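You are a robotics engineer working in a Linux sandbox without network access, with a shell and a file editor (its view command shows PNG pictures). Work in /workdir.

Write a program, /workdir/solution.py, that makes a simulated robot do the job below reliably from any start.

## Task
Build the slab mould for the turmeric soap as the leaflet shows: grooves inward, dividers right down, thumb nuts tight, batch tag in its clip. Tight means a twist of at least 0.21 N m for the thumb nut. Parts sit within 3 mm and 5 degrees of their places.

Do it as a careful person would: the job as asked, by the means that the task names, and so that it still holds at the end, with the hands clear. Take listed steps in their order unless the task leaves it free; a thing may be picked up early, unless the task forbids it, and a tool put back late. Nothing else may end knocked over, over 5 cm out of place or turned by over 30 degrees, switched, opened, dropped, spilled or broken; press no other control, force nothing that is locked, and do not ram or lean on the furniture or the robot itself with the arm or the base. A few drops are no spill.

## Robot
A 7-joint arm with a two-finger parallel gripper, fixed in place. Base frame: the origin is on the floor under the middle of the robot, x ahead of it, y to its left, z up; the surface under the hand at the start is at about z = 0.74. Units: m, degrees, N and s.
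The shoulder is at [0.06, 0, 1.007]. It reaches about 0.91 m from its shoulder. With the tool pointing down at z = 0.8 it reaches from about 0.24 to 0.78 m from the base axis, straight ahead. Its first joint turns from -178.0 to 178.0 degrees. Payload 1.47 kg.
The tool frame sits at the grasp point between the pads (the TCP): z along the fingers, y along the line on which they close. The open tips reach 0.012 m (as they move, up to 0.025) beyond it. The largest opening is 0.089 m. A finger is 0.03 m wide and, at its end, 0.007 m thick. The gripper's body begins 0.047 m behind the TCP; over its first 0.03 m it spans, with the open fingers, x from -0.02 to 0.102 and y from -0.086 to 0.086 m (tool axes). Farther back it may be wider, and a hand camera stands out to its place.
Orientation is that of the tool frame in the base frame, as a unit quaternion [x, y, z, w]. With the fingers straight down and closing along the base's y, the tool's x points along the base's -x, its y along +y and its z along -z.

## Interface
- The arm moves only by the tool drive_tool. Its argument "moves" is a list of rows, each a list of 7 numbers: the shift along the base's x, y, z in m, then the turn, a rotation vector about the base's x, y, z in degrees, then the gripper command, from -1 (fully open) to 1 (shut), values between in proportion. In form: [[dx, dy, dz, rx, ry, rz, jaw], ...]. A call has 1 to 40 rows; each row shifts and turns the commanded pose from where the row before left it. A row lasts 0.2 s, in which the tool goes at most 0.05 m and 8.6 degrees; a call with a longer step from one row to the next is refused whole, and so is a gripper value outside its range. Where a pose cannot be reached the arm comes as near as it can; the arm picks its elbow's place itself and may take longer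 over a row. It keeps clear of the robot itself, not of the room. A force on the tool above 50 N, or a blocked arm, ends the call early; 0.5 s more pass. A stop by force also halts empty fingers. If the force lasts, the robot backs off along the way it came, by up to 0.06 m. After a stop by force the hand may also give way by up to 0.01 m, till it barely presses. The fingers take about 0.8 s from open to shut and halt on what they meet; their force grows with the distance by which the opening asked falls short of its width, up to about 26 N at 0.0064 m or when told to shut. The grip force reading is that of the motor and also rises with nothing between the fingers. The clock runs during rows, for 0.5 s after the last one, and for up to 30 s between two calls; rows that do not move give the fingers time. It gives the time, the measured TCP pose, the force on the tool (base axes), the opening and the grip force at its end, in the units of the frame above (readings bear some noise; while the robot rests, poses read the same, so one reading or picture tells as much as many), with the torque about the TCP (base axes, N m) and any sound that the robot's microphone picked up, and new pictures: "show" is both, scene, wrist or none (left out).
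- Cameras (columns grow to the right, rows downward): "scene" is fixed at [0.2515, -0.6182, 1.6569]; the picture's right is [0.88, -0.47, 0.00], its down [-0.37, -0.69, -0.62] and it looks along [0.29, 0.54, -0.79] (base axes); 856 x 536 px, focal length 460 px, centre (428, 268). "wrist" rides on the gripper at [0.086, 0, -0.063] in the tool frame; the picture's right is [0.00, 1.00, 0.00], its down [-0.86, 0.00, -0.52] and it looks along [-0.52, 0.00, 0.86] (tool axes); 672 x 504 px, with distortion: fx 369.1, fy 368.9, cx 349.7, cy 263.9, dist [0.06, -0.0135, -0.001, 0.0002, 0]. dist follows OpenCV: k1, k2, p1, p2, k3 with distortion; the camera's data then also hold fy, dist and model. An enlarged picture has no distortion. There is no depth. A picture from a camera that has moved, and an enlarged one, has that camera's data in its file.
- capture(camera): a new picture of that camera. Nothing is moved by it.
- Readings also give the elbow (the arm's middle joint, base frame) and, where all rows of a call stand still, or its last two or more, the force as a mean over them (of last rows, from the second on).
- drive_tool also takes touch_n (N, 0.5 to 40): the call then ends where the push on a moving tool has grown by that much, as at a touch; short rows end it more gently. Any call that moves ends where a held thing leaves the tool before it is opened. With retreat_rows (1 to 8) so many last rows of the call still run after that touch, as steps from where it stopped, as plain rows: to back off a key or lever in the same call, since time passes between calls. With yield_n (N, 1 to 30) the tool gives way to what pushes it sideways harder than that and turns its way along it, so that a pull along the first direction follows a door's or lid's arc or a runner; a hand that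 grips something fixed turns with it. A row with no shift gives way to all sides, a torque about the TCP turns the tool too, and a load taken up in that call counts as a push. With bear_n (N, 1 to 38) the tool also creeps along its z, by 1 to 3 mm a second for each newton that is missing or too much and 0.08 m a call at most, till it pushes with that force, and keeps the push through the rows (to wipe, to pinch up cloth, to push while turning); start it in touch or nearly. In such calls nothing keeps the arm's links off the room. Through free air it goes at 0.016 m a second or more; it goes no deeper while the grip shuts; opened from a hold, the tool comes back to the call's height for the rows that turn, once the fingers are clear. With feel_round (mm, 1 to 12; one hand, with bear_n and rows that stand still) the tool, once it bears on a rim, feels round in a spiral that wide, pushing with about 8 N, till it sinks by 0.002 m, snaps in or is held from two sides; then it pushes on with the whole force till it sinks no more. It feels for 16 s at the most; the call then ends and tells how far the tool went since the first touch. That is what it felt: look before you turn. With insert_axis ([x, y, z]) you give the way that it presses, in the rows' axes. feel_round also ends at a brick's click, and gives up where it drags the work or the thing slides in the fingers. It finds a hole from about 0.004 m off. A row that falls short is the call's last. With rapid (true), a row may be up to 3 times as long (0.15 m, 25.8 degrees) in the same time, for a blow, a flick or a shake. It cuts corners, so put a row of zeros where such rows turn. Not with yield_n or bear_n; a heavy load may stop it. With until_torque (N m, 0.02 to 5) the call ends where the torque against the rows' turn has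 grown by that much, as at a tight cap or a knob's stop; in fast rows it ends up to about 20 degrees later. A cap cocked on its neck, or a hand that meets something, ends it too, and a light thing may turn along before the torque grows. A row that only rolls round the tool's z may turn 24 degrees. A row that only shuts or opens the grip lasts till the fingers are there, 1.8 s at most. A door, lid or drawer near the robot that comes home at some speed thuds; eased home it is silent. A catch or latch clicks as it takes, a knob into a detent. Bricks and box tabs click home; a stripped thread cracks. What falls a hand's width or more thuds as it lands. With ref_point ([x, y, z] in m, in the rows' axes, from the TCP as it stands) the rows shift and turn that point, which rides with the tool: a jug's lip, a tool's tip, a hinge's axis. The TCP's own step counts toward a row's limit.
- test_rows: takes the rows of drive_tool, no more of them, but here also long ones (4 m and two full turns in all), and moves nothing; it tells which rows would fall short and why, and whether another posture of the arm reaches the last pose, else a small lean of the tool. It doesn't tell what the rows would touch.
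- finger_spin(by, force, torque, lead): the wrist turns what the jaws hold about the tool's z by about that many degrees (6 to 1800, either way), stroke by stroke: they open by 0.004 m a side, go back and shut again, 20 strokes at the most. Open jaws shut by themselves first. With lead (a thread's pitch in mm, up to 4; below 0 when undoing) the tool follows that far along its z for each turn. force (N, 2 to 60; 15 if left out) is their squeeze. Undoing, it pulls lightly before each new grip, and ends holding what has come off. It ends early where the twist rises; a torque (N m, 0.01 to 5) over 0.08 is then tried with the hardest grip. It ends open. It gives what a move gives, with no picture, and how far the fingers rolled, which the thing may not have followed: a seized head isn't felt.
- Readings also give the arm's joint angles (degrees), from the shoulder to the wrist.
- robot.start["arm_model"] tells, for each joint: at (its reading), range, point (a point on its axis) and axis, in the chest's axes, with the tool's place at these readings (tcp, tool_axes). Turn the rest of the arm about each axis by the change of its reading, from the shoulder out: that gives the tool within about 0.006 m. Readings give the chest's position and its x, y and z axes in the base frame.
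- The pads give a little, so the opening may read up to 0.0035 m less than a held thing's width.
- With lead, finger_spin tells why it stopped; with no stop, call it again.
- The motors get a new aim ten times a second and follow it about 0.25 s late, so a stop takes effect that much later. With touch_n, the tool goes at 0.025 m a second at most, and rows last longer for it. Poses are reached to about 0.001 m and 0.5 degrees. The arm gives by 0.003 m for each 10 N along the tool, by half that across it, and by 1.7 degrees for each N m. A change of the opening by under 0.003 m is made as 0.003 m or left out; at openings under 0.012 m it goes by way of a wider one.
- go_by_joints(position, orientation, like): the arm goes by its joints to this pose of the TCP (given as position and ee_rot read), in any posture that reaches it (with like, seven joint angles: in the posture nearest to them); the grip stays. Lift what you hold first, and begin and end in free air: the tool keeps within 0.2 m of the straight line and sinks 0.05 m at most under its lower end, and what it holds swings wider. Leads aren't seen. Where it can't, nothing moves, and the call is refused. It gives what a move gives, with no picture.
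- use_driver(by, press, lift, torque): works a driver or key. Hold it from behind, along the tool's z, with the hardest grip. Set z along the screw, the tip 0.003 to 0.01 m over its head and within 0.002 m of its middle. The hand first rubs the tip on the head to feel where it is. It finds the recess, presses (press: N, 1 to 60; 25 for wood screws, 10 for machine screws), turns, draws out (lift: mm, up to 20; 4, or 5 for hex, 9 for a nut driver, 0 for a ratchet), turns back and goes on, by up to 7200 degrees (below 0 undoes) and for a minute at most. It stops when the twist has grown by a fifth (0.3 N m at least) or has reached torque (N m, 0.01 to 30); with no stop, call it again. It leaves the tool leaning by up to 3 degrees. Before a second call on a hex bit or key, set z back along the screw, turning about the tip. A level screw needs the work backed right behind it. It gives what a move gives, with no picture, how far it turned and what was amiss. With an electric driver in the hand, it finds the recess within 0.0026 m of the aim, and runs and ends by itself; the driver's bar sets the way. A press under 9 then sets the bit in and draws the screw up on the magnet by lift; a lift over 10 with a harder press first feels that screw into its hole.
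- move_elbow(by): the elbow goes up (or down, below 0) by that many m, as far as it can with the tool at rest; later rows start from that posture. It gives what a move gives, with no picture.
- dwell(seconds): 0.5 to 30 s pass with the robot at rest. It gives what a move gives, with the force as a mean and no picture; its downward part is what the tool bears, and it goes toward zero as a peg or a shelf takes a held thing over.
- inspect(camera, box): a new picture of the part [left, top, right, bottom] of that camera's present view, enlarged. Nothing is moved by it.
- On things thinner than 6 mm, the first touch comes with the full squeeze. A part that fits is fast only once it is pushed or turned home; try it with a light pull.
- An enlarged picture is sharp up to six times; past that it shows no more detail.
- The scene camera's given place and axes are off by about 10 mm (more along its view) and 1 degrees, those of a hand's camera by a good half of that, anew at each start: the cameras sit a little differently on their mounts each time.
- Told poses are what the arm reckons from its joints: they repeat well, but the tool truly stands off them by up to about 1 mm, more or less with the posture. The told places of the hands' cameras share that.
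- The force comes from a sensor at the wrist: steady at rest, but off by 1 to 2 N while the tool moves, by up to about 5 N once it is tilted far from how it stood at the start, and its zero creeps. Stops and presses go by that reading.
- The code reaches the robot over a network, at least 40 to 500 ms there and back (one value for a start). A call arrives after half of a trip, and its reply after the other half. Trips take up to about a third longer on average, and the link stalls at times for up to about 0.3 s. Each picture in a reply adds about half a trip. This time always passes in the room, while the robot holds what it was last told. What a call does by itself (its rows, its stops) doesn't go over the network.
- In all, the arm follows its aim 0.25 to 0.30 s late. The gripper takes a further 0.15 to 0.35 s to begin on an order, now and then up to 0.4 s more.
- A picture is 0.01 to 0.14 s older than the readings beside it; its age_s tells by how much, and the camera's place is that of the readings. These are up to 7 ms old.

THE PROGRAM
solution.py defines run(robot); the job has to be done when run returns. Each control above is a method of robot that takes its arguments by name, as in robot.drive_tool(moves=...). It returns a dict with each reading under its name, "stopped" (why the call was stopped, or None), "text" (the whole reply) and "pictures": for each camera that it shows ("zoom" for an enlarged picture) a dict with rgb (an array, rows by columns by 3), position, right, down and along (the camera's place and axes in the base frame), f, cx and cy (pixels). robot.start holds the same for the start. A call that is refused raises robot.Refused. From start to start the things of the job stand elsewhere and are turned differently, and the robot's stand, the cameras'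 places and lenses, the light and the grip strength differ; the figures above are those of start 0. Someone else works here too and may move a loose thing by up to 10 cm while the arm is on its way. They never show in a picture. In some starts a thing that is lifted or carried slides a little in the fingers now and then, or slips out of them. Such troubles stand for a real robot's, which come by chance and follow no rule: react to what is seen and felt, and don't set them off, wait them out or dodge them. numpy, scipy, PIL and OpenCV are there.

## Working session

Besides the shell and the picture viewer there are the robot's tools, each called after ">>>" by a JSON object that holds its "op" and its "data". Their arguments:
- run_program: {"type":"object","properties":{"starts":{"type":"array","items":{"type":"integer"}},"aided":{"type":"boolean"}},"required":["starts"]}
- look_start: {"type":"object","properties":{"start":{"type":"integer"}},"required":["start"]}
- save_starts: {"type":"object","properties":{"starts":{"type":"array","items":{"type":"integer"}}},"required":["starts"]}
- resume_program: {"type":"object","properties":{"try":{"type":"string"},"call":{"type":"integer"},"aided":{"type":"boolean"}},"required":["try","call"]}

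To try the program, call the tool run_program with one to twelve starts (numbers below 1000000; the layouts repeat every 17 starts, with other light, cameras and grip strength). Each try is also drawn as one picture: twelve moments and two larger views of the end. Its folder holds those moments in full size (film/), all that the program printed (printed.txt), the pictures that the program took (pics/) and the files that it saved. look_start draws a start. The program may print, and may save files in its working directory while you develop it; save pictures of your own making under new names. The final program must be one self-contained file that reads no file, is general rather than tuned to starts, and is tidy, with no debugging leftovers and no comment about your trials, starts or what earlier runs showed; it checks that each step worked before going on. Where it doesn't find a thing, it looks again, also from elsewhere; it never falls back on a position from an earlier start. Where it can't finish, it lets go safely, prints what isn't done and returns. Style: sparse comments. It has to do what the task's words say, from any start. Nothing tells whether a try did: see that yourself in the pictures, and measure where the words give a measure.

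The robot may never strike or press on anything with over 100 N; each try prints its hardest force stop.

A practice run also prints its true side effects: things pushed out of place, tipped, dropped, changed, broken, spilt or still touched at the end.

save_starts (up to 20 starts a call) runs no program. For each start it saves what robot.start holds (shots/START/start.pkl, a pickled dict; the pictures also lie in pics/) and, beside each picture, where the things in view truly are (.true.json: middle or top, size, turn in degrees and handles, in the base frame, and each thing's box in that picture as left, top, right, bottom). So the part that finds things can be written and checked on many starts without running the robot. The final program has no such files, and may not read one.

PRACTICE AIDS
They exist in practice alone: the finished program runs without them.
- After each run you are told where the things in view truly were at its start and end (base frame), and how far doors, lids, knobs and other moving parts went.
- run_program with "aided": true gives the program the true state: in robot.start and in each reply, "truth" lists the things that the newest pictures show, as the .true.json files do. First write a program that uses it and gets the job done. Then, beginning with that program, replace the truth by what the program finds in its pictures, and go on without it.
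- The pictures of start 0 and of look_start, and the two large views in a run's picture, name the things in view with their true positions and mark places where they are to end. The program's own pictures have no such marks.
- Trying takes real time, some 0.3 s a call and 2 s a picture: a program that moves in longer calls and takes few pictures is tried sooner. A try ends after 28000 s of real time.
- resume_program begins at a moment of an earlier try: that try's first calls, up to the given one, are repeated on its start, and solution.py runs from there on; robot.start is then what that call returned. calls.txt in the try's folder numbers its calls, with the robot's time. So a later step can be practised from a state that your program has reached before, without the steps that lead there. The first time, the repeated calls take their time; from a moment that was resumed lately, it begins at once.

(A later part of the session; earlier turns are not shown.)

```bash
cd /workdir && cat src/e_find.py src/f_plan.py
```

```text
# ---------------------------------------------------------------- finding the parts

TABLE = 0.74
COLOUR = {"clamp bar": "brown", "cross divider": "blue", "long divider": "white", "long wall": "wood",
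          "short wall": "wood", "batch tag": "yellow", "thumb nut": "dark"}
TURNED_OVER = pose(R=rot(EX, np.pi))
HALF_TURN = pose(R=rot(EZ, np.pi))
END_OVER_END = pose(R=rot(EY, np.pi))
CREDIBLE, SURE = 0.65, 0.83


def ramp(x, zero, one):
    return np.clip((x - zero) / (one - zero), 0, 1)


def colour_cast(views):
    pixels = np.log(np.vstack([view.rgb[:300:4, ::4].reshape(-1, 3) for view in views]) + 4.0)
    return np.median(pixels - pixels[:, 1:2], axis=0)


def colour_mask(view, colour):
    """How much each pixel has the colour; not a number where the hand hides it."""
    hidden = view.covered(view.tool, gripper_boxes(view.opening), 0.002)
    if view.masks is None:
        logs = (np.log(cv2.GaussianBlur(view.rgb.astype(np.float32), (3, 3), 0.7) + 4) - view.lens.cast).astype(np.float32)
        red, blue, light = logs[..., 0] - logs[..., 1], logs[..., 2] - logs[..., 1], logs.mean(-1)
        coarse = (np.where(hidden, np.median(light[~hidden]), light)[::4, ::4] * 44).astype(np.uint8)
        light = light - cv2.resize(cv2.medianBlur(coarse, 41).astype(np.float32) / 44, light.shape[::-1])
        warm = ramp(red + 0.35 * blue, 0.055, 0.085)
        masks = {"wood": warm * ramp(red + blue, 0.05, 0.0) * ramp(blue, -0.8, -0.65),
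                 "brown": warm * ramp(red + blue, 0.0, 0.05),
                 "blue": ramp(blue - red, 0.25, 0.4),
                 "yellow": ramp(blue, -0.65, -0.8),
                 "white": ramp(np.hypot(red, blue), 0.13, 0.08) * ramp(light, 0.05, 0.2),
                 "dark": ramp(np.hypot(red, blue - 0.03), 0.17, 0.11) * ramp(light, -0.3, -0.55)}
        view.masks = {name: (mask * 255).astype(np.uint8) for name, mask in masks.items()}
    return np.where(hidden, np.float32(np.nan), view.masks[colour] / np.float32(255))


class Plan:
    """A level grid of places, onto which pictures are laid."""
    CELL = 0.0015

    def __init__(self, frame, low, high):
        xs, ys = (np.arange(lo, hi, self.CELL) for lo, hi in zip(low, high))
        self.frame, self.low = frame, np.array(low)
        self.size = len(xs), len(ys)

    def layers(self, views, images, z):
        """What each image shows at the height z; not a number where it shows nothing."""
        cells = np.array([(0, 0), (1, 0), (1, 1), (0, 1)]) * self.size
        corners = np.array([self.place(cell, 0, z)[:3, 3] for cell in cells])
        layers = []
        for view, image in zip(views, images):
            seen = apply(inv(view.camera), corners) @ np.array([[view.f, 0, 0], [0, view.f, 0], [*view.centre, 1]])
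            H = np.linalg.lstsq(np.c_[cells, np.ones(4)], seen, rcond=None)[0].T
            layer = cv2.warpPerspective(image, H, self.size, flags=cv2.INTER_LINEAR | cv2.WARP_INVERSE_MAP, borderValue=np.nan)
            layer[np.add.outer(H[2, 1] * np.arange(self.size[1]), H[2, 0] * np.arange(self.size[0])) < -H[2, 2]] = np.nan
            layers.append(layer)
        return np.array(layers)

    def section(self, views, images, z):
        """The cut at the height z through what has the colour: the least and the mean of what the views show."""
        layers = self.layers(views, images, z)
        seen = (~np.isnan(layers)).sum(0, dtype=np.float32)
        return np.nan_to_num([np.fmin.reduce(layers), np.nansum(layers, 0) / np.maximum(seen, 1)]) * (seen >= min(2, len(views)))

    def place(self, cell, yaw, z):
        T = self.frame @ pose([*(self.low + np.array(cell) * self.CELL), 0], rot(EZ, yaw))
        T[2, 3] = z
        return T

    def matches(self, image, rectangles, z, least, yaws=range(0, 180, 2)):
        """Poses at which a weighted sum of means over rectangles (weight, length, width) peaks, the best first."""
        rows, columns = np.nonzero(image > 0.5)
        if not len(rows):
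            return []
        centre = np.array([columns.min() + columns.max(), rows.min() + rows.max()]) / 2
        side = int(np.hypot(np.ptp(columns), np.ptp(rows))) + 60
        peaks = []
        for yaw in np.radians(yaws):
            R = rot(EZ, yaw)[:2, :2]
            back = np.c_[R, centre - R @ [side / 2, side / 2]]
            turned = cv2.warpAffine(image, back, (side, side), flags=cv2.INTER_LINEAR | cv2.WARP_INVERSE_MAP)
            score = sum(weight * cv2.blur(turned, tuple(int(s / self.CELL) | 1 for s in size))
                        for weight, *size in rectangles)
            for _ in range(8):
                _, best, _, (x, y) = cv2.minMaxLoc(score)
                if best < least:
                    break
                peaks.append((best, self.place(back @ [x, y, 1], yaw, z)))
                dx, dy = (int(s / self.CELL * 0.7) + 6 for s in rectangles[0][1:])
                score[max(0, y - dy):y + dy, max(0, x - dx):x + dx] = 0
        return [T for _, T in sorted(peaks, key=lambda peak: -peak[0])]


def band(inner, outer):
    """The rectangles whose sum is the mean between an inner and an outer one."""
    a, b = np.prod(inner), np.prod(outer)
    return [(b / (b - a), *outer), (-a / (b - a), *inner)]


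def minus(rectangles):
    return [(-weight, *size) for weight, *size in rectangles]


def find_base(views):
    """The base as a wooden frame round its liner, with the clip on the robot's side."""
    plan = Plan(np.eye(4), (0.1, -0.6), (0.95, 0.75))
    images = [colour_mask(view, "wood") + colour_mask(view, "brown") for view in views]
    layers = plan.layers(views, images, TABLE + 0.02)
    image = (np.nansum(layers, 0) / np.maximum(1, (~np.isnan(layers)).sum(0))).astype(np.float32)
    frame = band((0.22, 0.16), (0.32, 0.24)) + minus(band((0.33, 0.25), (0.36, 0.28))) + [(-0.3, 0.2, 0.14)]
    for T in plan.matches(image, frame, TABLE + 0.02, 0.3):
        return T if T[:2, 1] @ T[:2, 3] > 0 else T @ HALF_TURN
    return None


def unexplained(view, colour, known):
    """The colour's mask; not a number where the hand or a known part may account for the pixel."""
    image = colour_mask(view, colour)
    for part in known:
        cover = view.covered(part.T, part.shape.hull, 0.0015)
        if part.kind == "base":
            liner = view.covered(part.T, np.array([[SHEET[0] - MM * EZ, SHEET[2]]]) * 0.96, 0)
            own = {"wood": cover & ~liner, "brown": cover & ~liner, "white": cover}.get(colour, False)
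            image[own & (image > 0.3)] = np.nan
        else:
            image[cover & ((image < 0.5) | (colour == COLOUR.get(part.kind, "dark")))] = np.nan
    return image


def lock_on(part, views, others, rough=1.0):
    """Fits a roughly placed part in all six freedoms. Returns its support and the number of its edge points."""
    length = part.shape.half.max()
    if part.kind == "thumb nut":
        level = [Part("frame", pose(part.p)), part]
        search(level, views, others, {0: 0.008 * rough, 1: 0.008 * rough})
        search(level, views, others, {2: 0.006 * rough})
        refine([part], views, others, [3, 3, 3, 8, 8, 0], windows=(2.5, 1.5))
        search([part], views, others, {5: np.pi / 8})
    else:
        for scale in (rough, 0.5 * rough):
            search([part], views, others, {1: 0.005 * scale, 5: min(0.4, 0.005 * scale / length)})
            search([part], views, others, {2: 0.006 * scale, 4: min(0.2, 0.008 * scale / length)})
            search([part], views, others, {0: 0.1 * length * scale + 0.003, 3: 0.1 * scale})
    turn = min(10, 0.3 / length)
    refine([part], views, others, [3, 3, 3, 5, turn, turn])
    return refine([part], views, others, [2, 2, 2, 3, turn, turn], windows=(1.5, 1.0))


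def best_fit(kind, poses, views, others, rough=1.0):
    """The best of the fits from these poses, as a part with its support."""
    views = [view for view in views if view.sees(apply(poses[0], SHAPES[kind].half * [[-0.8], [0], [0.8]])).any()]
    fits = []
    for T in poses:
        part = Part(kind, T)
        part.support, count = lock_on(part, views, others, rough)
        part.support *= count > 40
        fits.append(((part.support - 0.6) * count ** 0.25, part))
    part = max(fits, key=lambda fit: fit[0])[1]
    if part.T[2, 2] < 0 and ("wall" in kind or "bar" in kind):
        part.T = part.T @ END_OVER_END
    if kind == "thumb nut" and part.T[2, 2] > 0.985:
        part.T = pose(part.p, rot(EZ, heading(part.T[:3, 0])))
    return part


def measure(kind, poses, views, others):
    """Like best_fit, but where the fit is poor it also tries postures and places that look alike."""
    part = best_fit(kind, poses, views, others)
    if part.support > SURE:
        return part
    if kind == "thumb nut":
        starts = [pose(poses[0][:3, 3], rot(EZ, yaw * DEG) @ rot(EX, tilt * DEG))
                  for tilt, step in ((0, 360), (180, 360), (45, 30), (90, 30), (135, 45)) for yaw in range(0, 360, step)]
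    else:
        starts = [part.T @ turn for turn in (HALF_TURN, TURNED_OVER)]
        starts += [part.T @ pose(0.004 * np.array([0, y, z])) for y, z in ((1, 1), (1, -1), (-1, 1), (-1, -1))]
    return best_fit(kind, [part.T] + starts, views, others, 0.7)


def overlaps(part, others):
    """Whether a part would take up the room of another. Over its place in the mould (others[0]) it may interlock."""
    inner = part.shape.hull + np.minimum(0.002, part.shape.half / 2) * [[1], [-1]]
    if any(norm((apply(others[0].T, place[:3, 3]) - part.p)[:2]) < 0.008 for place in PLACES[part.kind]) and part.T[2, 2] > 0.9:
        others = [other for other in others if other.kind == part.kind]
    return any(gap(part.T, inner, other.T, other.shape.hull) < -0.001 for other in others)


def upright_parts(kind, plan, views, known, floor):
    """Guesses for parts that stand at the height of floor, or on a board there."""
    length, width, height = 2 * SHAPES[kind].half
    images = [unexplained(view, COLOUR[kind], known) for view in views]
    racked = "divider" in kind or "tag" in kind
    cut = floor + height + (0.007 if kind == "long divider" else -0.001)
    size = (0.022, 0.022) if kind == "thumb nut" else (length, width)
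    outline = [(1, *size)] + minus(band(np.add(size, 0.004), np.add(size, 0.02)))
    yaws = [0] if kind == "thumb nut" else range(0, 180, 2)
    guesses = []
    for T in plan.matches(plan.section(views, images, cut)[0], outline, floor + height / 2 + 0.004 * (1 + racked), 0.35, yaws):
        guess = Part(kind, T)
        if all(gap(T, guess.shape.hull, other.T, other.shape.hull) > -0.002 * (kind == "clamp bar") + 0.003 * racked
               for other in guesses) and len(guesses) < 8:
            guesses.append(guess)
    return guesses


def surface(shape, rng, n=360):
    """Points on a shape's hull, their normals and the area that each stands for."""
    points, normals, areas = [], [], []
    total = sum(2 * (hi - lo).prod() * (1 / (hi - lo)).sum() for lo, hi in shape.hull)
    for lo, hi in shape.hull:
        for axis, side in np.ndindex(3, 2):
            area = (hi - lo).prod() / (hi - lo)[axis]
            P = rng.uniform(lo, hi, (int(n * area / total) + 4, 3))
            P[:, axis] = (lo, hi)[side][axis]
            points.append(P)
            normals += [np.eye(3)[axis] * (2 * side - 1)] * len(P)
            areas += [area / len(P)] * len(P)
    return np.vstack(points), np.array(normals), np.array(areas)


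def cover_colour(kind, start, views, images):
    """The pose near start at which the part's outline covers the most of its colour and the least else."""
    rng = np.random.default_rng(0)
    P, N, areas = surface(SHAPES[kind], rng)
    worth = [np.pad(np.nan_to_num(2 * image - 1), 1) for image in images]
    mean = np.zeros(6)
    spread = np.diag(np.square([0.008 + 0.15 * SHAPES[kind].half[0], 0.008, 0.012, 0.45, 0.12, 0.08]))
    for _ in range(12):
        tries = rng.multivariate_normal(mean, spread, 200)
        R = start[:3, :3] @ Rotation.from_euler("xyz", tries[:, 3:]).as_matrix()
        points = P @ R.transpose(0, 2, 1) + (start[:3, 3] + tries[:, :3] @ start[:3, :3].T)[:, None]
        normals = N @ R.transpose(0, 2, 1)
        score = -np.maximum(0, TABLE - 0.001 - points[..., 2].min(1)) * 30
        for view, image in zip(views, worth):
            ray = view.camera[:3, 3] - points
            x, y = np.moveaxis(np.clip(np.rint(view.project(points)) + 1, 0, view.size + 1).astype(int), -1, 0)
            score = score + (np.maximum(0, (normals * ray).sum(2)) / norm(ray, axis=2) ** 3 * image[y, x]) @ areas
        elite = tries[np.argsort(score)[-25:]]
        mean, spread = elite.mean(0), 0.75 * np.cov(elite.T) + 0.25 * spread
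    return start @ pose(mean[:3], Rotation.from_euler("xyz", mean[3:]).as_matrix()), np.sort(score)[-25:].mean()


def fallen_parts(kind, plan, views, known):
    """Fits in any posture, one by one, to the patches of a kind's colour that nothing known accounts for."""
    shape = SHAPES[kind]
    images = [unexplained(view, COLOUR[kind], known) for view in views]
    patches = []
    for z in TABLE + np.array([0.01, 0.025, 0.05, 0.075, 0.1]):
        least, mean = plan.section(views, images, z)
        solid = cv2.morphologyEx(((least > 0.5) | (mean > 0.75)).astype(np.uint8), cv2.MORPH_OPEN, np.ones((3, 3)))
        count, labels, stats, _ = cv2.connectedComponentsWithStats(cv2.morphologyEx(solid, cv2.MORPH_CLOSE, np.ones((7, 7))))
        for k in range(1, count):
            size = stats[k, cv2.CC_STAT_AREA] * plan.CELL ** 2 / (4 * np.sort(shape.half)[1:].prod())
            if 0.12 < size < 2.5:
                cells = np.argwhere(labels == k)[:, ::-1]
                axis = np.linalg.eigh(np.cov(cells.T))[1][:, 1]
                patches.append((abs(np.log(size)), plan.place(cells.mean(0), heading(axis), z)))
    tried = []
    for _, T in sorted(patches, key=lambda patch: patch[0]):
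        if len(tried) == 5 or any(norm((T[:3, 3] - p) * [1, 1, 0.7]) < 0.025 for p in tried):
            continue
        tried.append(T[:3, 3])
        near = [k for k, view in enumerate(views) if view.sees(apply(T, shape.half * [[-0.5], [0], [0.5]])).any()]
        near_views, near_images = [views[k] for k in near], [images[k] for k in near]
        nut = kind == "thumb nut"
        turns = product(range(0, 360, 90) if kind == "batch tag" else [0], [0] if nut else (0, 45, 90, 135))
        covers = [cover_colour(kind, T @ pose(R=rot(EZ, yaw * DEG) @ rot(EX, roll * DEG)), near_views, near_images)
                  for yaw, roll in turns]
        covers.sort(key=lambda cover: -cover[1])
        starts = [pose(covers[0][0][:3, 3])] if nut else [cover @ flip for cover, _ in covers[:2] for flip in (np.eye(4), TURNED_OVER)]
        part = measure(kind, starts, near_views, known)
        log('    fallen?', kind, part.p * 1e3, part.T[2, :3], round(part.support, 2))  # dev
        yield part


def find_parts(views, mould, wanted, earlier=()):
    """The loose parts that the views show; wanted tells how many of each kind there are, earlier where some were."""
    plan = Plan(mould[0].T, (-0.72, -0.3), (0.72, 0.3))
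    fits, found = [], []

    def missing(kind):
        return wanted[kind] - sum(part.kind == kind for part in found)

    def accept(new, least=SURE - 0.05):
        fits.extend(new)
        for part in sorted(fits, key=lambda part: -part.support):
            if part.support > least and missing(part.kind) and not overlaps(part, mould + found):
                found.append(part)

    accept([best_fit(part.kind, [part.T], views, mould + [other for other in earlier if norm(other.p - part.p) > 0.01], 0.5)
            for part in earlier])
    for floor in (TABLE, TABLE + 0.066)[:1 + (len(mould) > 2)]:
        for kind in filter(missing, COLOUR):
            guesses = upright_parts(kind, plan, views, mould + found, floor)
            accept([measure(kind, [guess.T] + [guess.T @ HALF_TURN] * ("wall" in kind), views,
                            mould + found + [other for other in guesses if other is not guess]) for guess in guesses])
    for kind in filter(missing, COLOUR):
        for part in fallen_parts(kind, plan, views, mould + found):
            accept([part])
            if not missing(kind):
                break
    accept([], CREDIBLE)
    # Parts that hide each other are made out better once the others are known.
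    accept([best_fit(part.kind, [part.T], views, mould + found) for part in earlier
            if missing(part.kind) and not overlaps(part, mould + found)], CREDIBLE)
    return found


# ---------------------------------------------------------------- places and grips

ACROSS = rot(EZ, np.pi / 2)
PLACES = {
    "long wall": [pose([0, 0.0884, 0.025], rot(EZ, np.pi)), pose([0, -0.0884, 0.025])],
    "short wall": [pose([0.114, 0, 0.025], ACROSS), pose([-0.114, 0, 0.025], ACROSS.T)],
    "long divider": [pose([0, y * MM, 0.025]) for y in (27, -27)],
    "cross divider": [pose([x * MM, 0, 0.025], ACROSS) for x in CROSSINGS],
    "clamp bar": [pose([x * MM, 0, 0.056], ACROSS) for x in (-134, 134)],
    "thumb nut": [pose(p + 0.0705 * EZ) for p in STUDS],
    "batch tag": [pose([0, -0.11, 0.041])],
}
ENTRY = {"long wall": 0.073, "short wall": 0.05, "long divider": 0.05, "cross divider": 0.05,
         "clamp bar": 0.023, "thumb nut": 0.011, "batch tag": 0.0136}
RACK_BLOCKS = {"long wall": 0.095, "short wall": 0.055, "long divider": 0.09, "cross divider": 0.055, "batch tag": 0.0}
DEPTHS = {"clamp bar": (10,), "thumb nut": (13,), "batch tag": (28, 20)}
PITCHES = (0, 10, -10, 20, -20, 28, -28, 36, -36, 45, -45)
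TRAY = TABLE + 0.008


class Grip:
    """A way to hold a part: the tool's pose G in the part's frame."""

    def __init__(self, G, width, cost, spare=0.014):
        self.G, self.width, self.cost = G, width, cost
        self.opening = width + spare
        self.path = [G]

    def turned(self, turn):
        self.G, self.path = turn @ self.G, [turn @ G for G in self.path]
        return self


def grip_from(side, height, width, yaw, pitch, depth, offset, cost, spare=0.014):
    """Fingers down onto the face that the rotation side turns up, their lowest corner depth below it."""
    R, corner = hand(yaw * DEG, pitch * DEG), 0.015 * abs(np.sin(pitch * DEG))
    tip = np.array([offset, 0, height - depth + corner]) + R[:, 2] * [1, 1, 0] * max(0.0, depth - corner) / 2
    G = pose(R=side) @ pose(tip - R[:, 2] * tip_reach(width), R)
    return Grip(G, width, cost + 3 * abs(pitch * DEG) + 25 * abs(offset), spare)


def offsets(part):
    """Places along a part at which it can be held without tilting."""
    limit = {"thumb nut": 0, "batch tag": 0, "long wall": 0.03}.get(part.kind, 0.045)
    return sorted({s * x for x in np.arange(0, limit + 1e-6, 0.015) for s in (1, -1)})


def top_grips(part):
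    """Grips from the top, by the thickness, with which a part can be put in."""
    half, nut = part.shape.half, part.kind == "thumb nut"
    ways = product(range(0, 360, 45 if nut else 180), [0] if nut else PITCHES,
                   enumerate(DEPTHS.get(part.kind, (36, 28, 18))), offsets(part), (0.014, 0.007))
    return [grip_from(np.eye(3), half[2], 2 * half[1], yaw, pitch, depth * MM, offset, 0.4 * rank + (spare < 0.01), spare)
            for yaw, pitch, (rank, depth), offset, spare in ways]


def tipped(part, angle, side):
    """The turn that tips a part's top toward its +y, about its bottom edge on the given side."""
    return about(part.shape.half * [0, side, -1], rot(EX, -angle * DEG))


def leaning_grips(part):
    """Grips on a standing wall with the hand aslant: the wall tips toward it as the fingers shut."""
    grips = []
    for angle, yaw, pitch in product((8, -8, 15, -15), (0, 180), PITCHES):
        half = part.shape.half
        grip = grip_from(np.eye(3), half[2], 2 * half[1], yaw, pitch, 0.028, 0, 1.5 + abs(angle) / 8, 0.036)
        grip.path = [tipped(part, angle, np.sign(angle)) @ grip.G]
        grips.append(grip)
    return grips


def flat_grips(part):
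    """Grips across a plate that lies on its face; on the thick long wall the hand may also lean across it, to reach farther."""
    half, up = part.shape.half, np.sign(part.T[2, 1])
    side, middle = rot(EX, -up * np.pi / 2), 0.0
    if part.kind == "batch tag":
        side, middle = np.array([EZ, np.cross(up * EY, EZ), up * EY]).T, 0.022
    pitches, beyond = (PITCHES, -0.002) if half[1] > 0.003 else (PITCHES[:3], 0.002)
    rolls = (0, 8, -8, 14, -14) if part.kind == "long wall" else (0,)
    grips = []
    for yaw, pitch, offset, roll, narrow in product((0, 180), pitches, offsets(part), rolls, (0, 1)):
        depth = 2 * half[1] + beyond + 0.002 * bool(roll) - 0.0015 * narrow
        grip = grip_from(side, half[1], 0.05, yaw, pitch, depth, offset + middle, abs(roll) / 4 + narrow, 0.014 - 0.008 * narrow)
        grips.append(grip.turned(about(side @ [0, -0.025 * np.sign(roll), -half[1]], rot(EX, roll * DEG))))
    return grips


def lever_grips(part):
    """Grips by the thickness on a flat plate with air under its top edge: the slanting fingers pinch it and tip it up."""
    half, up = part.shape.half, np.sign(part.T[2, 1])
    corner = half * [0, -up, 1]
    grips = []
    for angle, depth, yaw, pitch in product((20, 30, 40, 46), (0.022, 0.018, 0.014), (0, 180), (0, 15, -15)):
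        sin, cos = np.sin(angle * DEG), np.cos(angle * DEG)
        raised = tipped(part, up * angle, -up)
        grip = grip_from(np.eye(3), half[2], 2 * half[1], yaw, pitch, depth, 0, angle / 20 - depth * 60 + 1)
        pinch = (grip.width + depth * sin) / cos
        grip.opening = pinch + 0.008
        back = tip_reach(grip.width) - tip_reach(pinch)
        under = corner - apply(raised, corner) + up * raised[:3, 1] * ((pinch - grip.width) / 2 - 0.001)
        grip.path = [shifted(raised @ grip.G, under) @ pose(back * EZ), raised @ grip.G]
        if (depth + grip.width * sin) / cos < 0.045:
            grips.append(grip)
    return grips


def upright_frame(part):
    """The turn after which a plate's higher long edge counts as its top."""
    return TURNED_OVER if part.T[2, 2] < 0 else np.eye(4)


def edge_grips(part):
    """Grips on a plate's higher long edge that do for moving it about: also shallow ones, and ones on its very ends."""
    half, turn = part.shape.half, upright_frame(part)
    ends = [] if part.kind in ("long wall", "batch tag") else [s * (half[0] - x) for s in (1, -1) for x in (0.012, 0.004, -0.002)]
    ways = product((0, 180), PITCHES[:7], ((0.028, 0), (0.018, 0.5), (0.011, 1.5)), offsets(part) + ends,
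                   ((0.014, 0), (0.007, 0.7), (0.003, 2)))
    grips = [grip_from(np.eye(3), half[2], 2 * half[1], yaw, pitch, depth, offset, shallow + narrow, spare)
             for yaw, pitch, (depth, shallow), offset, (spare, narrow) in ways]
    if abs(part.T[2, 1]) > 0.3:
        grips += lever_grips(Part(part.kind, part.T @ turn))
    return [grip.turned(turn) for grip in grips]


def nut_grips(part):
    """Grips on a nut in any posture, closing level and across its axis."""
    axis = part.T[:3, 2]
    yaws = [heading(-axis), heading(axis)] if abs(axis[2]) < 0.98 else np.radians(range(0, 360, 45))
    grips = []
    for yaw, pitch in product(yaws, PITCHES):
        R = hand(yaw, pitch * DEG)
        tip = part.p + R[:, 2] * 0.004
        tip[2] = max(tip[2], lowest(part.T, part.shape.boxes) + 0.002 + 0.015 * abs(np.sin(pitch * DEG)))
        slant = np.arccos(np.clip(-R[:, 2] @ axis, -1, 1)) - max(0, np.arccos(axis[2]) - np.pi / 2)
        grips.append(Grip(inv(part.T) @ pose(tip - R[:, 2] * tip_reach(0.028), R), 0.028, 4 * (pitch * DEG) ** 2 + 6 * slant ** 2))
    return grips


def rotvec_to_upright(T):
    axis = np.cross(T[:3, 2], EZ)
    return (unit(axis) if norm(axis) > 0.02 else T[:3, 0]) * np.arccos(np.clip(T[2, 2], -1, 1))


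def lowest(T, boxes):
    return (apply(T, boxes.mean(1))[:, 2] - (boxes[:, 1] - boxes[:, 0]) / 2 @ np.abs(T[2, :3])).min()


def shelves(part, mould):
    """Poses on the half-built mould, in its frame, at which a flat plate has air under its top edge."""
    kind, half = part.kind, part.shape.half
    flat = rot(EX, np.sign(part.T[2, 1]) * np.pi / 2)
    if kind == "batch tag":
        return [pose([s * 0.130, y, 0.062 + half[1]], rot(EZ, yaw) @ flat) for s in (-1, 1) for y in (0, 0.02, -0.02)
                for yaw in (np.pi / 2, -np.pi / 2) if (rot(EZ, yaw) @ flat)[0, 2] * s > 0]
    lines = [(np.array([0, 0, 0.05]), EY)]
    if "wall" in kind:
        lines = []
        for wall in (other for other in mould if other.kind == "long wall"):
            low, middle = (-0.12, 0.105) if kind == "long wall" else (-0.052, half[0])
            side = np.array([1, np.sign(wall.place[1, 3]), 1])
            slope = unit(np.array([0, 0.0794 - low, 0.05]))
            lines.append(((low * EY + slope * middle) * side, slope * side))
    poses = []
    for (middle, slope), x, way in product(lines, np.arange(-6, 7) * 0.011, (1, -1)):
        along = slope * way
        face = np.cross(EX, slope * np.sign(slope[1]))
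        poses.append(pose(middle + x * EX + face * half[1], np.array([along, np.cross(face, along), face]).T @ flat))
    return poses


def furniture(site):
    """The leaflet behind the base, and the room's wall at the bench's end."""
    return [Part("leaflet", site @ pose([0, 0.17, -0.02], rot(EX, -20 * DEG)), blocks([[(-0.25, 0, 0), (0.25, 0.1, 0.35)]])),
            Part("bench end", site, blocks([[(-1.0, -0.3, -0.02), (-0.63, 0.5, 0.8)]]))]


def racks(parts):
    """The blocks between which parts stand on the boards."""
    found = []
    for part in parts:
        if part.kind in RACK_BLOCKS and part.T[2, 2] > 0.999 and lowest(part.T, part.shape.hull) > TABLE + 0.005:
            x, (_, y, z) = RACK_BLOCKS[part.kind], part.shape.half
            pairs = [[(s * x - 0.009, -y - 0.008, -z), (s * x + 0.009, y + 0.008, 0.016 - z)] for s in (-1, 1)]
            found.append(Part("rack", part.T, blocks(pairs)))
    return found
```

```bash
cd /workdir && cat src/g_job.py src/i_run.py; cat dev/prelude.py dev/run_all.py
```

```text
# ---------------------------------------------------------------- the job

CLEAR = TABLE + 0.125
TORQUES = (0.32,) * 4 + (0.28,) * 2 + (0.24,) * 4
BENCH_CORNER = np.array([-0.53, -0.13])
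THREAD = 0.008
FIT = 0.0028
SLOT_THROAT = 0.0221
SLIDES = (0.0, 0.008, 0.016, 0.024)
CLOSE = ((-0.08, -0.03, 50), (0.08, -0.03, -50), (0, 0.03, 0))
SWEEP = [((0, -0.06, 0.38), (0, -0.06, 0), 0)] + [
    ((side * x, y, z), (side * to_x, to_y, 0), 0) for side in (-1, 1)
    for (x, y, z), (to_x, to_y) in (((0.19, -0.07, 0.36), (0.30, -0.06)), ((0.34, -0.15, 0.33), (0.34, -0.16)),
                                    ((0.47, -0.07, 0.36), (0.42, -0.06)), ((0.35, 0.03, 0.37), (0.37, 0.02)))]


class Job:
    def __init__(self, robot):
        self.robot, self.arm, self.lens = robot, Arm(robot), Lens()
        self.base = self.site = None
        self.mould, self.loose, self.room, self.failed = [], [], [], []
        self.held = self.grip = self.taken_at = self.lost_at = None

    @property
    def parts(self):
        return self.mould + self.loose

    def free_places(self, kind):
        return [place for place in PLACES[kind]
                if not any(part.kind == kind and norm(part.place[:3, 3] - place[:3, 3]) < 0.01 for part in self.mould)]

    def placings(self, kind):
        """The free places with every turn in which a part may sit there, each with a cost."""
        count = 1 if "wall" in kind else 8 if kind == "thumb nut" else 2
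        return [(0.6 * rank * (kind == "long wall"), place @ pose(R=rot(EZ, 2 * np.pi * k / count)))
                for rank, place in enumerate(self.free_places(kind)) for k in range(count)]

    # ------------------------------------------------------------ moving about

    def raised(self, T):
        low = lowest(T, hand_boxes(self.arm.opening))
        if self.held:
            low = min(low, lowest(T @ inv(self.grip.G), self.held.shape.hull))
        return self.arm.within_reach(shifted(T, max(0, CLEAR - low) * EZ))

    def off_furniture(self, T):
        for thing, away in zip(self.room, (-EY, EX)):
            while gap(T, hand_boxes(0.005), thing.T, thing.shape.hull) < 0.005:
                T = shifted(T, self.site[:3, :3] @ away * 0.005)
        return T

    def travel(self, T):
        """Goes to T, or to above it, at a height that clears everything."""
        arm = self.arm
        for _ in range(3):
            start, end = self.raised(arm.aim), self.raised(T)
            stop = arm.move(start, *[self.raised(P) for P in arm.line(start, end, 0.034, 7 * DEG)], step=0.045, turn=8.4 * DEG, rest=2)
            self.check_hold()
            if not stop and apart(arm.T, end) < 0.006:
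                arm.elbow_up()
                return self.check_hold()
            log('   travel short', mm(inv(end) @ arm.T), arm.reply['joint angles'])  # dev
            arm.aim = arm.T
            arm.move(self.raised(shifted(arm.aim, 0.1 * EZ - 0.07 * unit(arm.aim[:3, 3] * [1, 1, 0]))))
            arm.unwind()
            arm.elbow_up()
        raise Trouble("the arm does not get to its place")

    def check_hold(self):
        if self.held and self.arm.opening < min(self.grip.width - 0.002, 0.8 * self.grip.width):
            log('   DROPPED', self.arm.T[:3, 3] * 1e3)  # dev
            self.held, self.lost_at = None, self.arm.T[:3, 3]
            raise Surprise("the part slipped out")

    def creep(self, T, touch=6.0, step=0.005):
        """Moves to T until it touches something; returns how far it is left from T."""
        stop = self.arm.move(T, step=step, touch_n=touch, rest=1)
        self.check_hold()
        return norm(self.arm.T[:3, 3] - T[:3, 3]) + 1e-6 if stop else 0.0

    def release(self):
        """Takes the push off what is held, lets go and draws back."""
        arm = self.arm
        arm.shift((arm.T[2, 3] - arm.aim[2, 3]) * EZ, rest=3)
        self.held = None
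        arm.grip(self.grip.width + 0.008)
        self.withdraw()

    def withdraw(self):
        self.arm.move(self.arm.within_reach(self.arm.aim @ pose(-0.055 * EZ)), step=0.015)

    # ------------------------------------------------------------ looking

    def look(self):
        picture = self.robot.inspect(camera="wrist", box=[0, 0, 672, 504])
        keep(self, picture)  # dev
        if self.held:
            self.held.T = self.arm.T @ inv(self.grip.G)
        return View(picture["pictures"]["zoom"], self.arm.T, self.arm.opening, self.lens)

    def peer(self, eye, target, yaw=0, frame=None):
        """A picture from eye toward target, both in the base's frame, from as near as the arm gets."""
        frame = self.base.T if frame is None else frame
        eye, target = apply(frame, [eye, target])
        for _ in range(3):
            along = unit(target - eye)
            down = unit(np.cross(along, rot(EZ, yaw * DEG) @ frame[:3, 0]))
            T = self.arm.within_reach(self.off_furniture(pose(eye, np.array([np.cross(down, along), down, along]).T) @ inv(CAMERA)))
            eye = apply(T, CAMERA[:3, 3])
        if not self.held:
            self.arm.jaw = jaw_for(0.005)
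        self.travel(T)
        self.arm.rest(2)
        return self.look()

    def search_base(self):
        views = []
        for bearing in np.radians([-35, 10, 55, 100, -80]):
            self.travel(pose(self.arm.shoulder * [1, 1, 0] + rot(EZ, bearing) @ [0.42, 0, 1.15], hand(bearing, 40 * DEG)))
            self.arm.rest(2)
            views.append(self.look())
            if len(views) >= 3:
                if self.base is None:
                    self.lens.cast = colour_cast(views)
                T = find_base(views)
                if T is not None:
                    return T
        raise Trouble("the mould base is not to be seen")

    def begin(self):
        """Finds the base, and with its liner the true seat of the camera."""
        arm = self.arm
        arm.jaw = jaw_for(0.005)
        arm.shift(max(0, 1.1 - arm.aim[2, 3]) * EZ)
        arm.unwind()
        arm.elbow_up()
        for _ in range(3):
            self.lens.seat = np.eye(4)
            T = self.search_base()
            self.base = Part("base", T)
            views = [self.peer(eye, (0, -0.01, 0), yaw) for eye, yaw in
                     (((0.11, -0.04, 0.22), -100), ((0.1, 0.03, 0.25), -20), ((0, 0, 0.3), 0),
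                      ((-0.1, 0.03, 0.25), 20), ((-0.11, -0.04, 0.22), 100))]
            for windows in ((16, 12, 10, 8), (10, 8, 6, 5), (4, 3, 2.5), (2.5, 1.5, 1, 1)):
                support = calibrate(self.lens, self.base, [], views, windows)
            log('cal %.2f' % support, 'seat', mm(self.lens.seat), 'base', mm(inv(T) @ self.base.T))  # dev
            if support > 0.8:
                self.mould = [self.base, Part("clip", self.base.T)]
                self.site, self.room, self.lens.blur = self.base.T, furniture(self.base.T), blur_of(self.base, views)
                return views
        raise Trouble("the mould base cannot be measured")

    def track_mould(self, views, span=0.004):
        """Follows the mould by small moves; tells whether the views bear it out."""
        before = [part.T for part in self.mould]
        others = self.parts + [self.held] * bool(self.held)
        search(self.mould, views, others, {0: span, 1: span})
        if span > 0.005:
            for spans in ({0: 0.004, 5: 0.04}, {1: 0.004, 5: 0.02}, {0: 0.003, 1: 0.003}):
                search(self.mould, views, others, spans)
        support, count = refine(self.mould, views, others, [2, 2, 0.5, 0.03, 0.03, 0.5])
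        log('   mould %.2f %d' % (support, count), mm(inv(before[0]) @ self.base.T))  # dev
        if support > 0.62 and count > 15:
            return True
        for part, T in zip(self.mould, before):
            part.T = T
        return False

    def overview(self):
        """A picture of the whole mould, wherever it has got to."""
        for _ in range(3):
            view = self.peer((0, -0.02, 0.29), (0, -0.045, 0))
            if self.track_mould([view]) or self.track_mould([view], 0.015):
                return view
            nudge(self.mould, untwist(inv(self.base.T) @ self.search_base()))
        raise Trouble("the mould is not to be made out")

    def survey(self, kind, first=()):
        """Finds all loose parts anew, and looks closer until those of this kind are among them.

        With the first views of the base, the camera's seat is fitted once more to all that is found.
        """
        earlier, self.loose = self.loose, []
        wanted = {name: len(self.free_places(name)) for name in PLACES}
        views = [self.overview()] + [self.peer(*sight, frame=self.site) for sight in SWEEP]
        if first:
            earlier = find_parts(views, self.mould, wanted)
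            calibrate(self.lens, self.base, earlier, first + views, (2.5, 1.5, 1.5, 1, 1))
            self.mould[1].T = self.base.T
        else:
            earlier += [Part(kind, shifted(self.base.T @ place, z * EZ)) for place in self.free_places(kind) for z in (0, 0.006)]
        spots = [apply(self.site, [x, y, 0]) for x in (0.33, -0.38, 0) for y in (-0.12, 0.06)]
        if self.lost_at is not None:
            spots.insert(0, np.r_[self.lost_at[:2], self.site[2, 3]])
        studied = []
        for _ in range(12):
            earlier = self.loose = find_parts(views, self.mould, wanted, earlier)
            own = [part for part in self.loose if part.kind == kind]
            doubts = [part.p for part in own if part.support < SURE]
            if len(own) < wanted[kind]:
                doubts += spots
            doubts = [p for p in doubts if all(norm((p - other)[:2]) > 0.05 for other in studied)]
            if not doubts:
                break
            studied.append(doubts[0])
            views += self.study(doubts[0], 0.25)
        self.lost_at = None
        if first:
            self.room += racks(self.loose)
        log('survey', ' '.join('%s%s%.0f' % (p.kind[0], p.kind.split()[1][0], p.support * 100) for p in self.loose), len(views), 'seat', mm(self.lens.seat), usage())  # dev


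def run(robot):
    job, reason = Job(robot), None
    try:
        job.build()
    except Exception as error:
        reason = error
    try:
        job.stand_clear()
    except (Surprise, robot.Refused) as error:
        print(f"The hand did not get clear: {error}")
    missing = [f"{len(job.free_places(kind))} x {kind}" for kind in PLACES if job.free_places(kind)]
    if reason or missing:
        print(f"Not done ({reason}). Still to be put in or checked: {', '.join(missing) or 'the ' + job.mould[-1].kind}.")
    else:
        print("The mould is built, its nuts are tight and the tag is in its clip.")


import pickle, traceback, time, sys
np.set_printoptions(precision=1, suppress=True, linewidth=170)
LOG = open('log.txt', 'w'); TRACE = open('trace.txt', 'w'); SHOTS = open('shots.pkl', 'wb'); COUNT = [0]; LIMIT = 2600
def log(*a): print(*a, file=LOG, flush=True); print(*a, file=TRACE, flush=True)
def mm(T): return untwist(T) * [1e3, 1e3, 1e3, 57.3, 57.3, 57.3]
class Spy:
    def __init__(self, robot): self.r = robot; self.start = robot.start; self.Refused = robot.Refused; self.n = 0
    def __getattr__(self, name):
        def call(**k):
            r = getattr(self.r, name)(**k); self.n += 1
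            if name not in ('inspect', 'capture'):
                f = sys._getframe(1); names = []
                while f and len(names) < 4: names.append(f.f_code.co_name); f = f.f_back
                z = Rotation.from_quat(r['ee_rot']).as_matrix()
                print('@%d %.0fs' % (self.n, r['time_s']), '<'.join(n for n in names if n not in ('drive', 'move')), np.array(r['position']) * 1e3, 'tilt', z[:2, 2] * 57.3, 'yaw %.1f' % (heading(z[:, 1]) * 57.3),
                      'F', np.array(r.get('mean force', r['wrist_force'])), 'M', np.array(r['ft_torque']) * 100, 'w %.1f' % (r['gripper_width'] * 1e3), (r['stopped'] or '')[:60], r.get('sound') or '', file=TRACE, flush=True)
            return r
        return call
def keep(job, reply):
    f = sys._getframe(2); name = f.f_code.co_name
    if name == 'peer': name = f.f_back.f_code.co_name
    z = reply['pictures']['zoom']
    side = None
    if job.held and name in ('hover', 'height_left', 'interlock'):
        c = job.robot.start['pictures']['scene']; p = (job.arm.T @ inv(job.grip.G))[:3, 3] - 0.02 * EZ
        d = np.array([c['right'], c['down'], c['along']]) @ (p - c['position']); u, v = d[:2] / d[2] * c['f'] + [c['cx'], c['cy']]
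        r = job.robot.inspect(camera='scene', box=[int(u - 80), int(v - 55), int(u + 80), int(v + 55)]); side = r['pictures']['zoom']
        side = dict(side, rgb=cv2.imencode('.jpg', np.asarray(side['rgb'], np.uint8), [cv2.IMWRITE_JPEG_QUALITY, 96, cv2.IMWRITE_JPEG_SAMPLING_FACTOR, cv2.IMWRITE_JPEG_SAMPLING_FACTOR_444])[1])
    pickle.dump(dict(z, rgb=cv2.imencode('.jpg', np.asarray(z['rgb'], np.uint8), [cv2.IMWRITE_JPEG_QUALITY, 96, cv2.IMWRITE_JPEG_SAMPLING_FACTOR, cv2.IMWRITE_JPEG_SAMPLING_FACTOR_444])[1], name=name, side=side, T=job.arm.T, w=job.arm.opening, truth=reply.get('truth'), seat=job.lens.seat, cast=job.lens.cast,
                     j=job.arm.reply['joint angles'], t=job.arm.reply['time_s'], held=job.held and (job.held.kind, job.grip.G),
                     parts=[(p.kind, p.T.copy(), p.place) for p in job.parts]), SHOTS); SHOTS.flush()
    log('   [%d %s %.0fs]' % (COUNT[0], name, job.arm.reply['time_s'])); COUNT[0] += 1
    if job.arm.reply['time_s'] > LIMIT: raise RuntimeError('dev time limit')
def usage():
    import resource
    u = resource.getrusage(resource.RUSAGE_SELF); return 'cpu %.0fs mem %dMB' % (u.ru_utime + u.ru_stime, u.ru_maxrss // 1024)
def save_state(job, name='state'):
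    P = lambda p: (p.kind, p.T, p.place, p.support, p.examined, None if p.kind in SHAPES else p.shape.boxes)
    a = job.arm
    pickle.dump(dict(lens=vars(job.lens), site=job.site, mould=[P(p) for p in job.mould], loose=[P(p) for p in job.loose], room=[P(p) for p in job.room],
                     arm={k: v for k, v in vars(a).items() if k not in ('robot', 'reply')}), open(name + '.pkl', 'wb'))
    log('STATE', name, 'call', job.robot.n)
def load_state(robot, path):
    s = pickle.load(open(path, 'rb')); job = Job.__new__(Job); job.robot = Spy(robot); job.lens = Lens(); vars(job.lens).update(s['lens'])
    job.arm = Arm.__new__(Arm); vars(job.arm).update(s['arm']); job.arm.robot = job.robot; job.arm.reply = robot.start
    if apart(job.arm.aim, job.arm.T) > 0.004: job.arm.aim = job.arm.T
    def P(k, T, pl, sup, ex, boxes):
        p = Part(k, T, None if boxes is None else blocks(boxes)); p.place, p.support, p.examined = pl, sup, ex; return p
    job.mould, job.loose, job.room = ([P(*x) for x in s[k]] for k in ('mould', 'loose', 'room'))
    job.base, job.site = job.mould[0], s['site']; job.held = job.grip = job.taken_at = job.lost_at = None; job.failed = []
    return job
def spy_on(job, name, p, tag=''):
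    """a zoomed scene picture round p, and the truth of the named thing nearest to p"""
    c = SCENE[0] = SCENE[0] or job.robot.capture(camera='scene')['pictures']['scene']
    d = np.array([c['right'], c['down'], c['along']]) @ (np.array(p) - c['position']); u, v = d[:2] / d[2] * c['f'] + [c['cx'], c['cy']]
    r = job.robot.inspect(camera='scene', box=[int(u - 80), int(v - 55), int(u + 80), int(v + 55)])
    t = [t for t in r.get('truth') or [] if name in t['name']]
    t = t and min(t, key=lambda t: norm(np.array(t['centre']) - p))
    log('   TRUTH', tag, t and (np.array(t['centre']) * 1e3, t['yaw'], t.get('tilt', 0)), 'F', np.array(job.arm.reply['wrist_force']), 'w %.1f' % (job.arm.opening * 1e3))
SCENE = [None]
def force_drops(job, which, rng):
    """dev only: opens the fingers part way into the carries whose numbers are listed"""
    travel, pick, n = job.travel, job.pick, [0, False]
    def my_pick(part, grip, lift=0.03):
        pick(part, grip, lift)
        key = (part.kind, len(job.free_places(part.kind)))
        n[1] = lift > 0 and key in which and part.T[2, 2] > 0.9
        if n[1]: which.remove(key)
    def my_travel(T):
        if job.held and n[1]:
            n[1] = False; arm = job.arm
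            start, end = job.raised(arm.aim), job.raised(T)
            poses = [arm.aim]
            for goal in [start] + [job.raised(P) for P in arm.line(start, end, 0.034, 7 * DEG)]: poses += arm.line(poses[-1], goal, 0.045, 8.4 * DEG)
            k = int(rng.integers(3, 8)); arm.drive(poses[1:k + 1]); arm.grip(job.grip.width + 0.01); arm.grip(0); log('# forced drop', job.held.kind, k); job.check_hold()
        travel(T)
    job.travel, job.pick = my_travel, my_pick
def run(robot):
    job = Job(Spy(robot))
    try:
        job.build(); job.overview(); log('DONE %.0fs' % job.arm.reply['time_s'], usage())
    except Exception:
        log(traceback.format_exc().strip())
```

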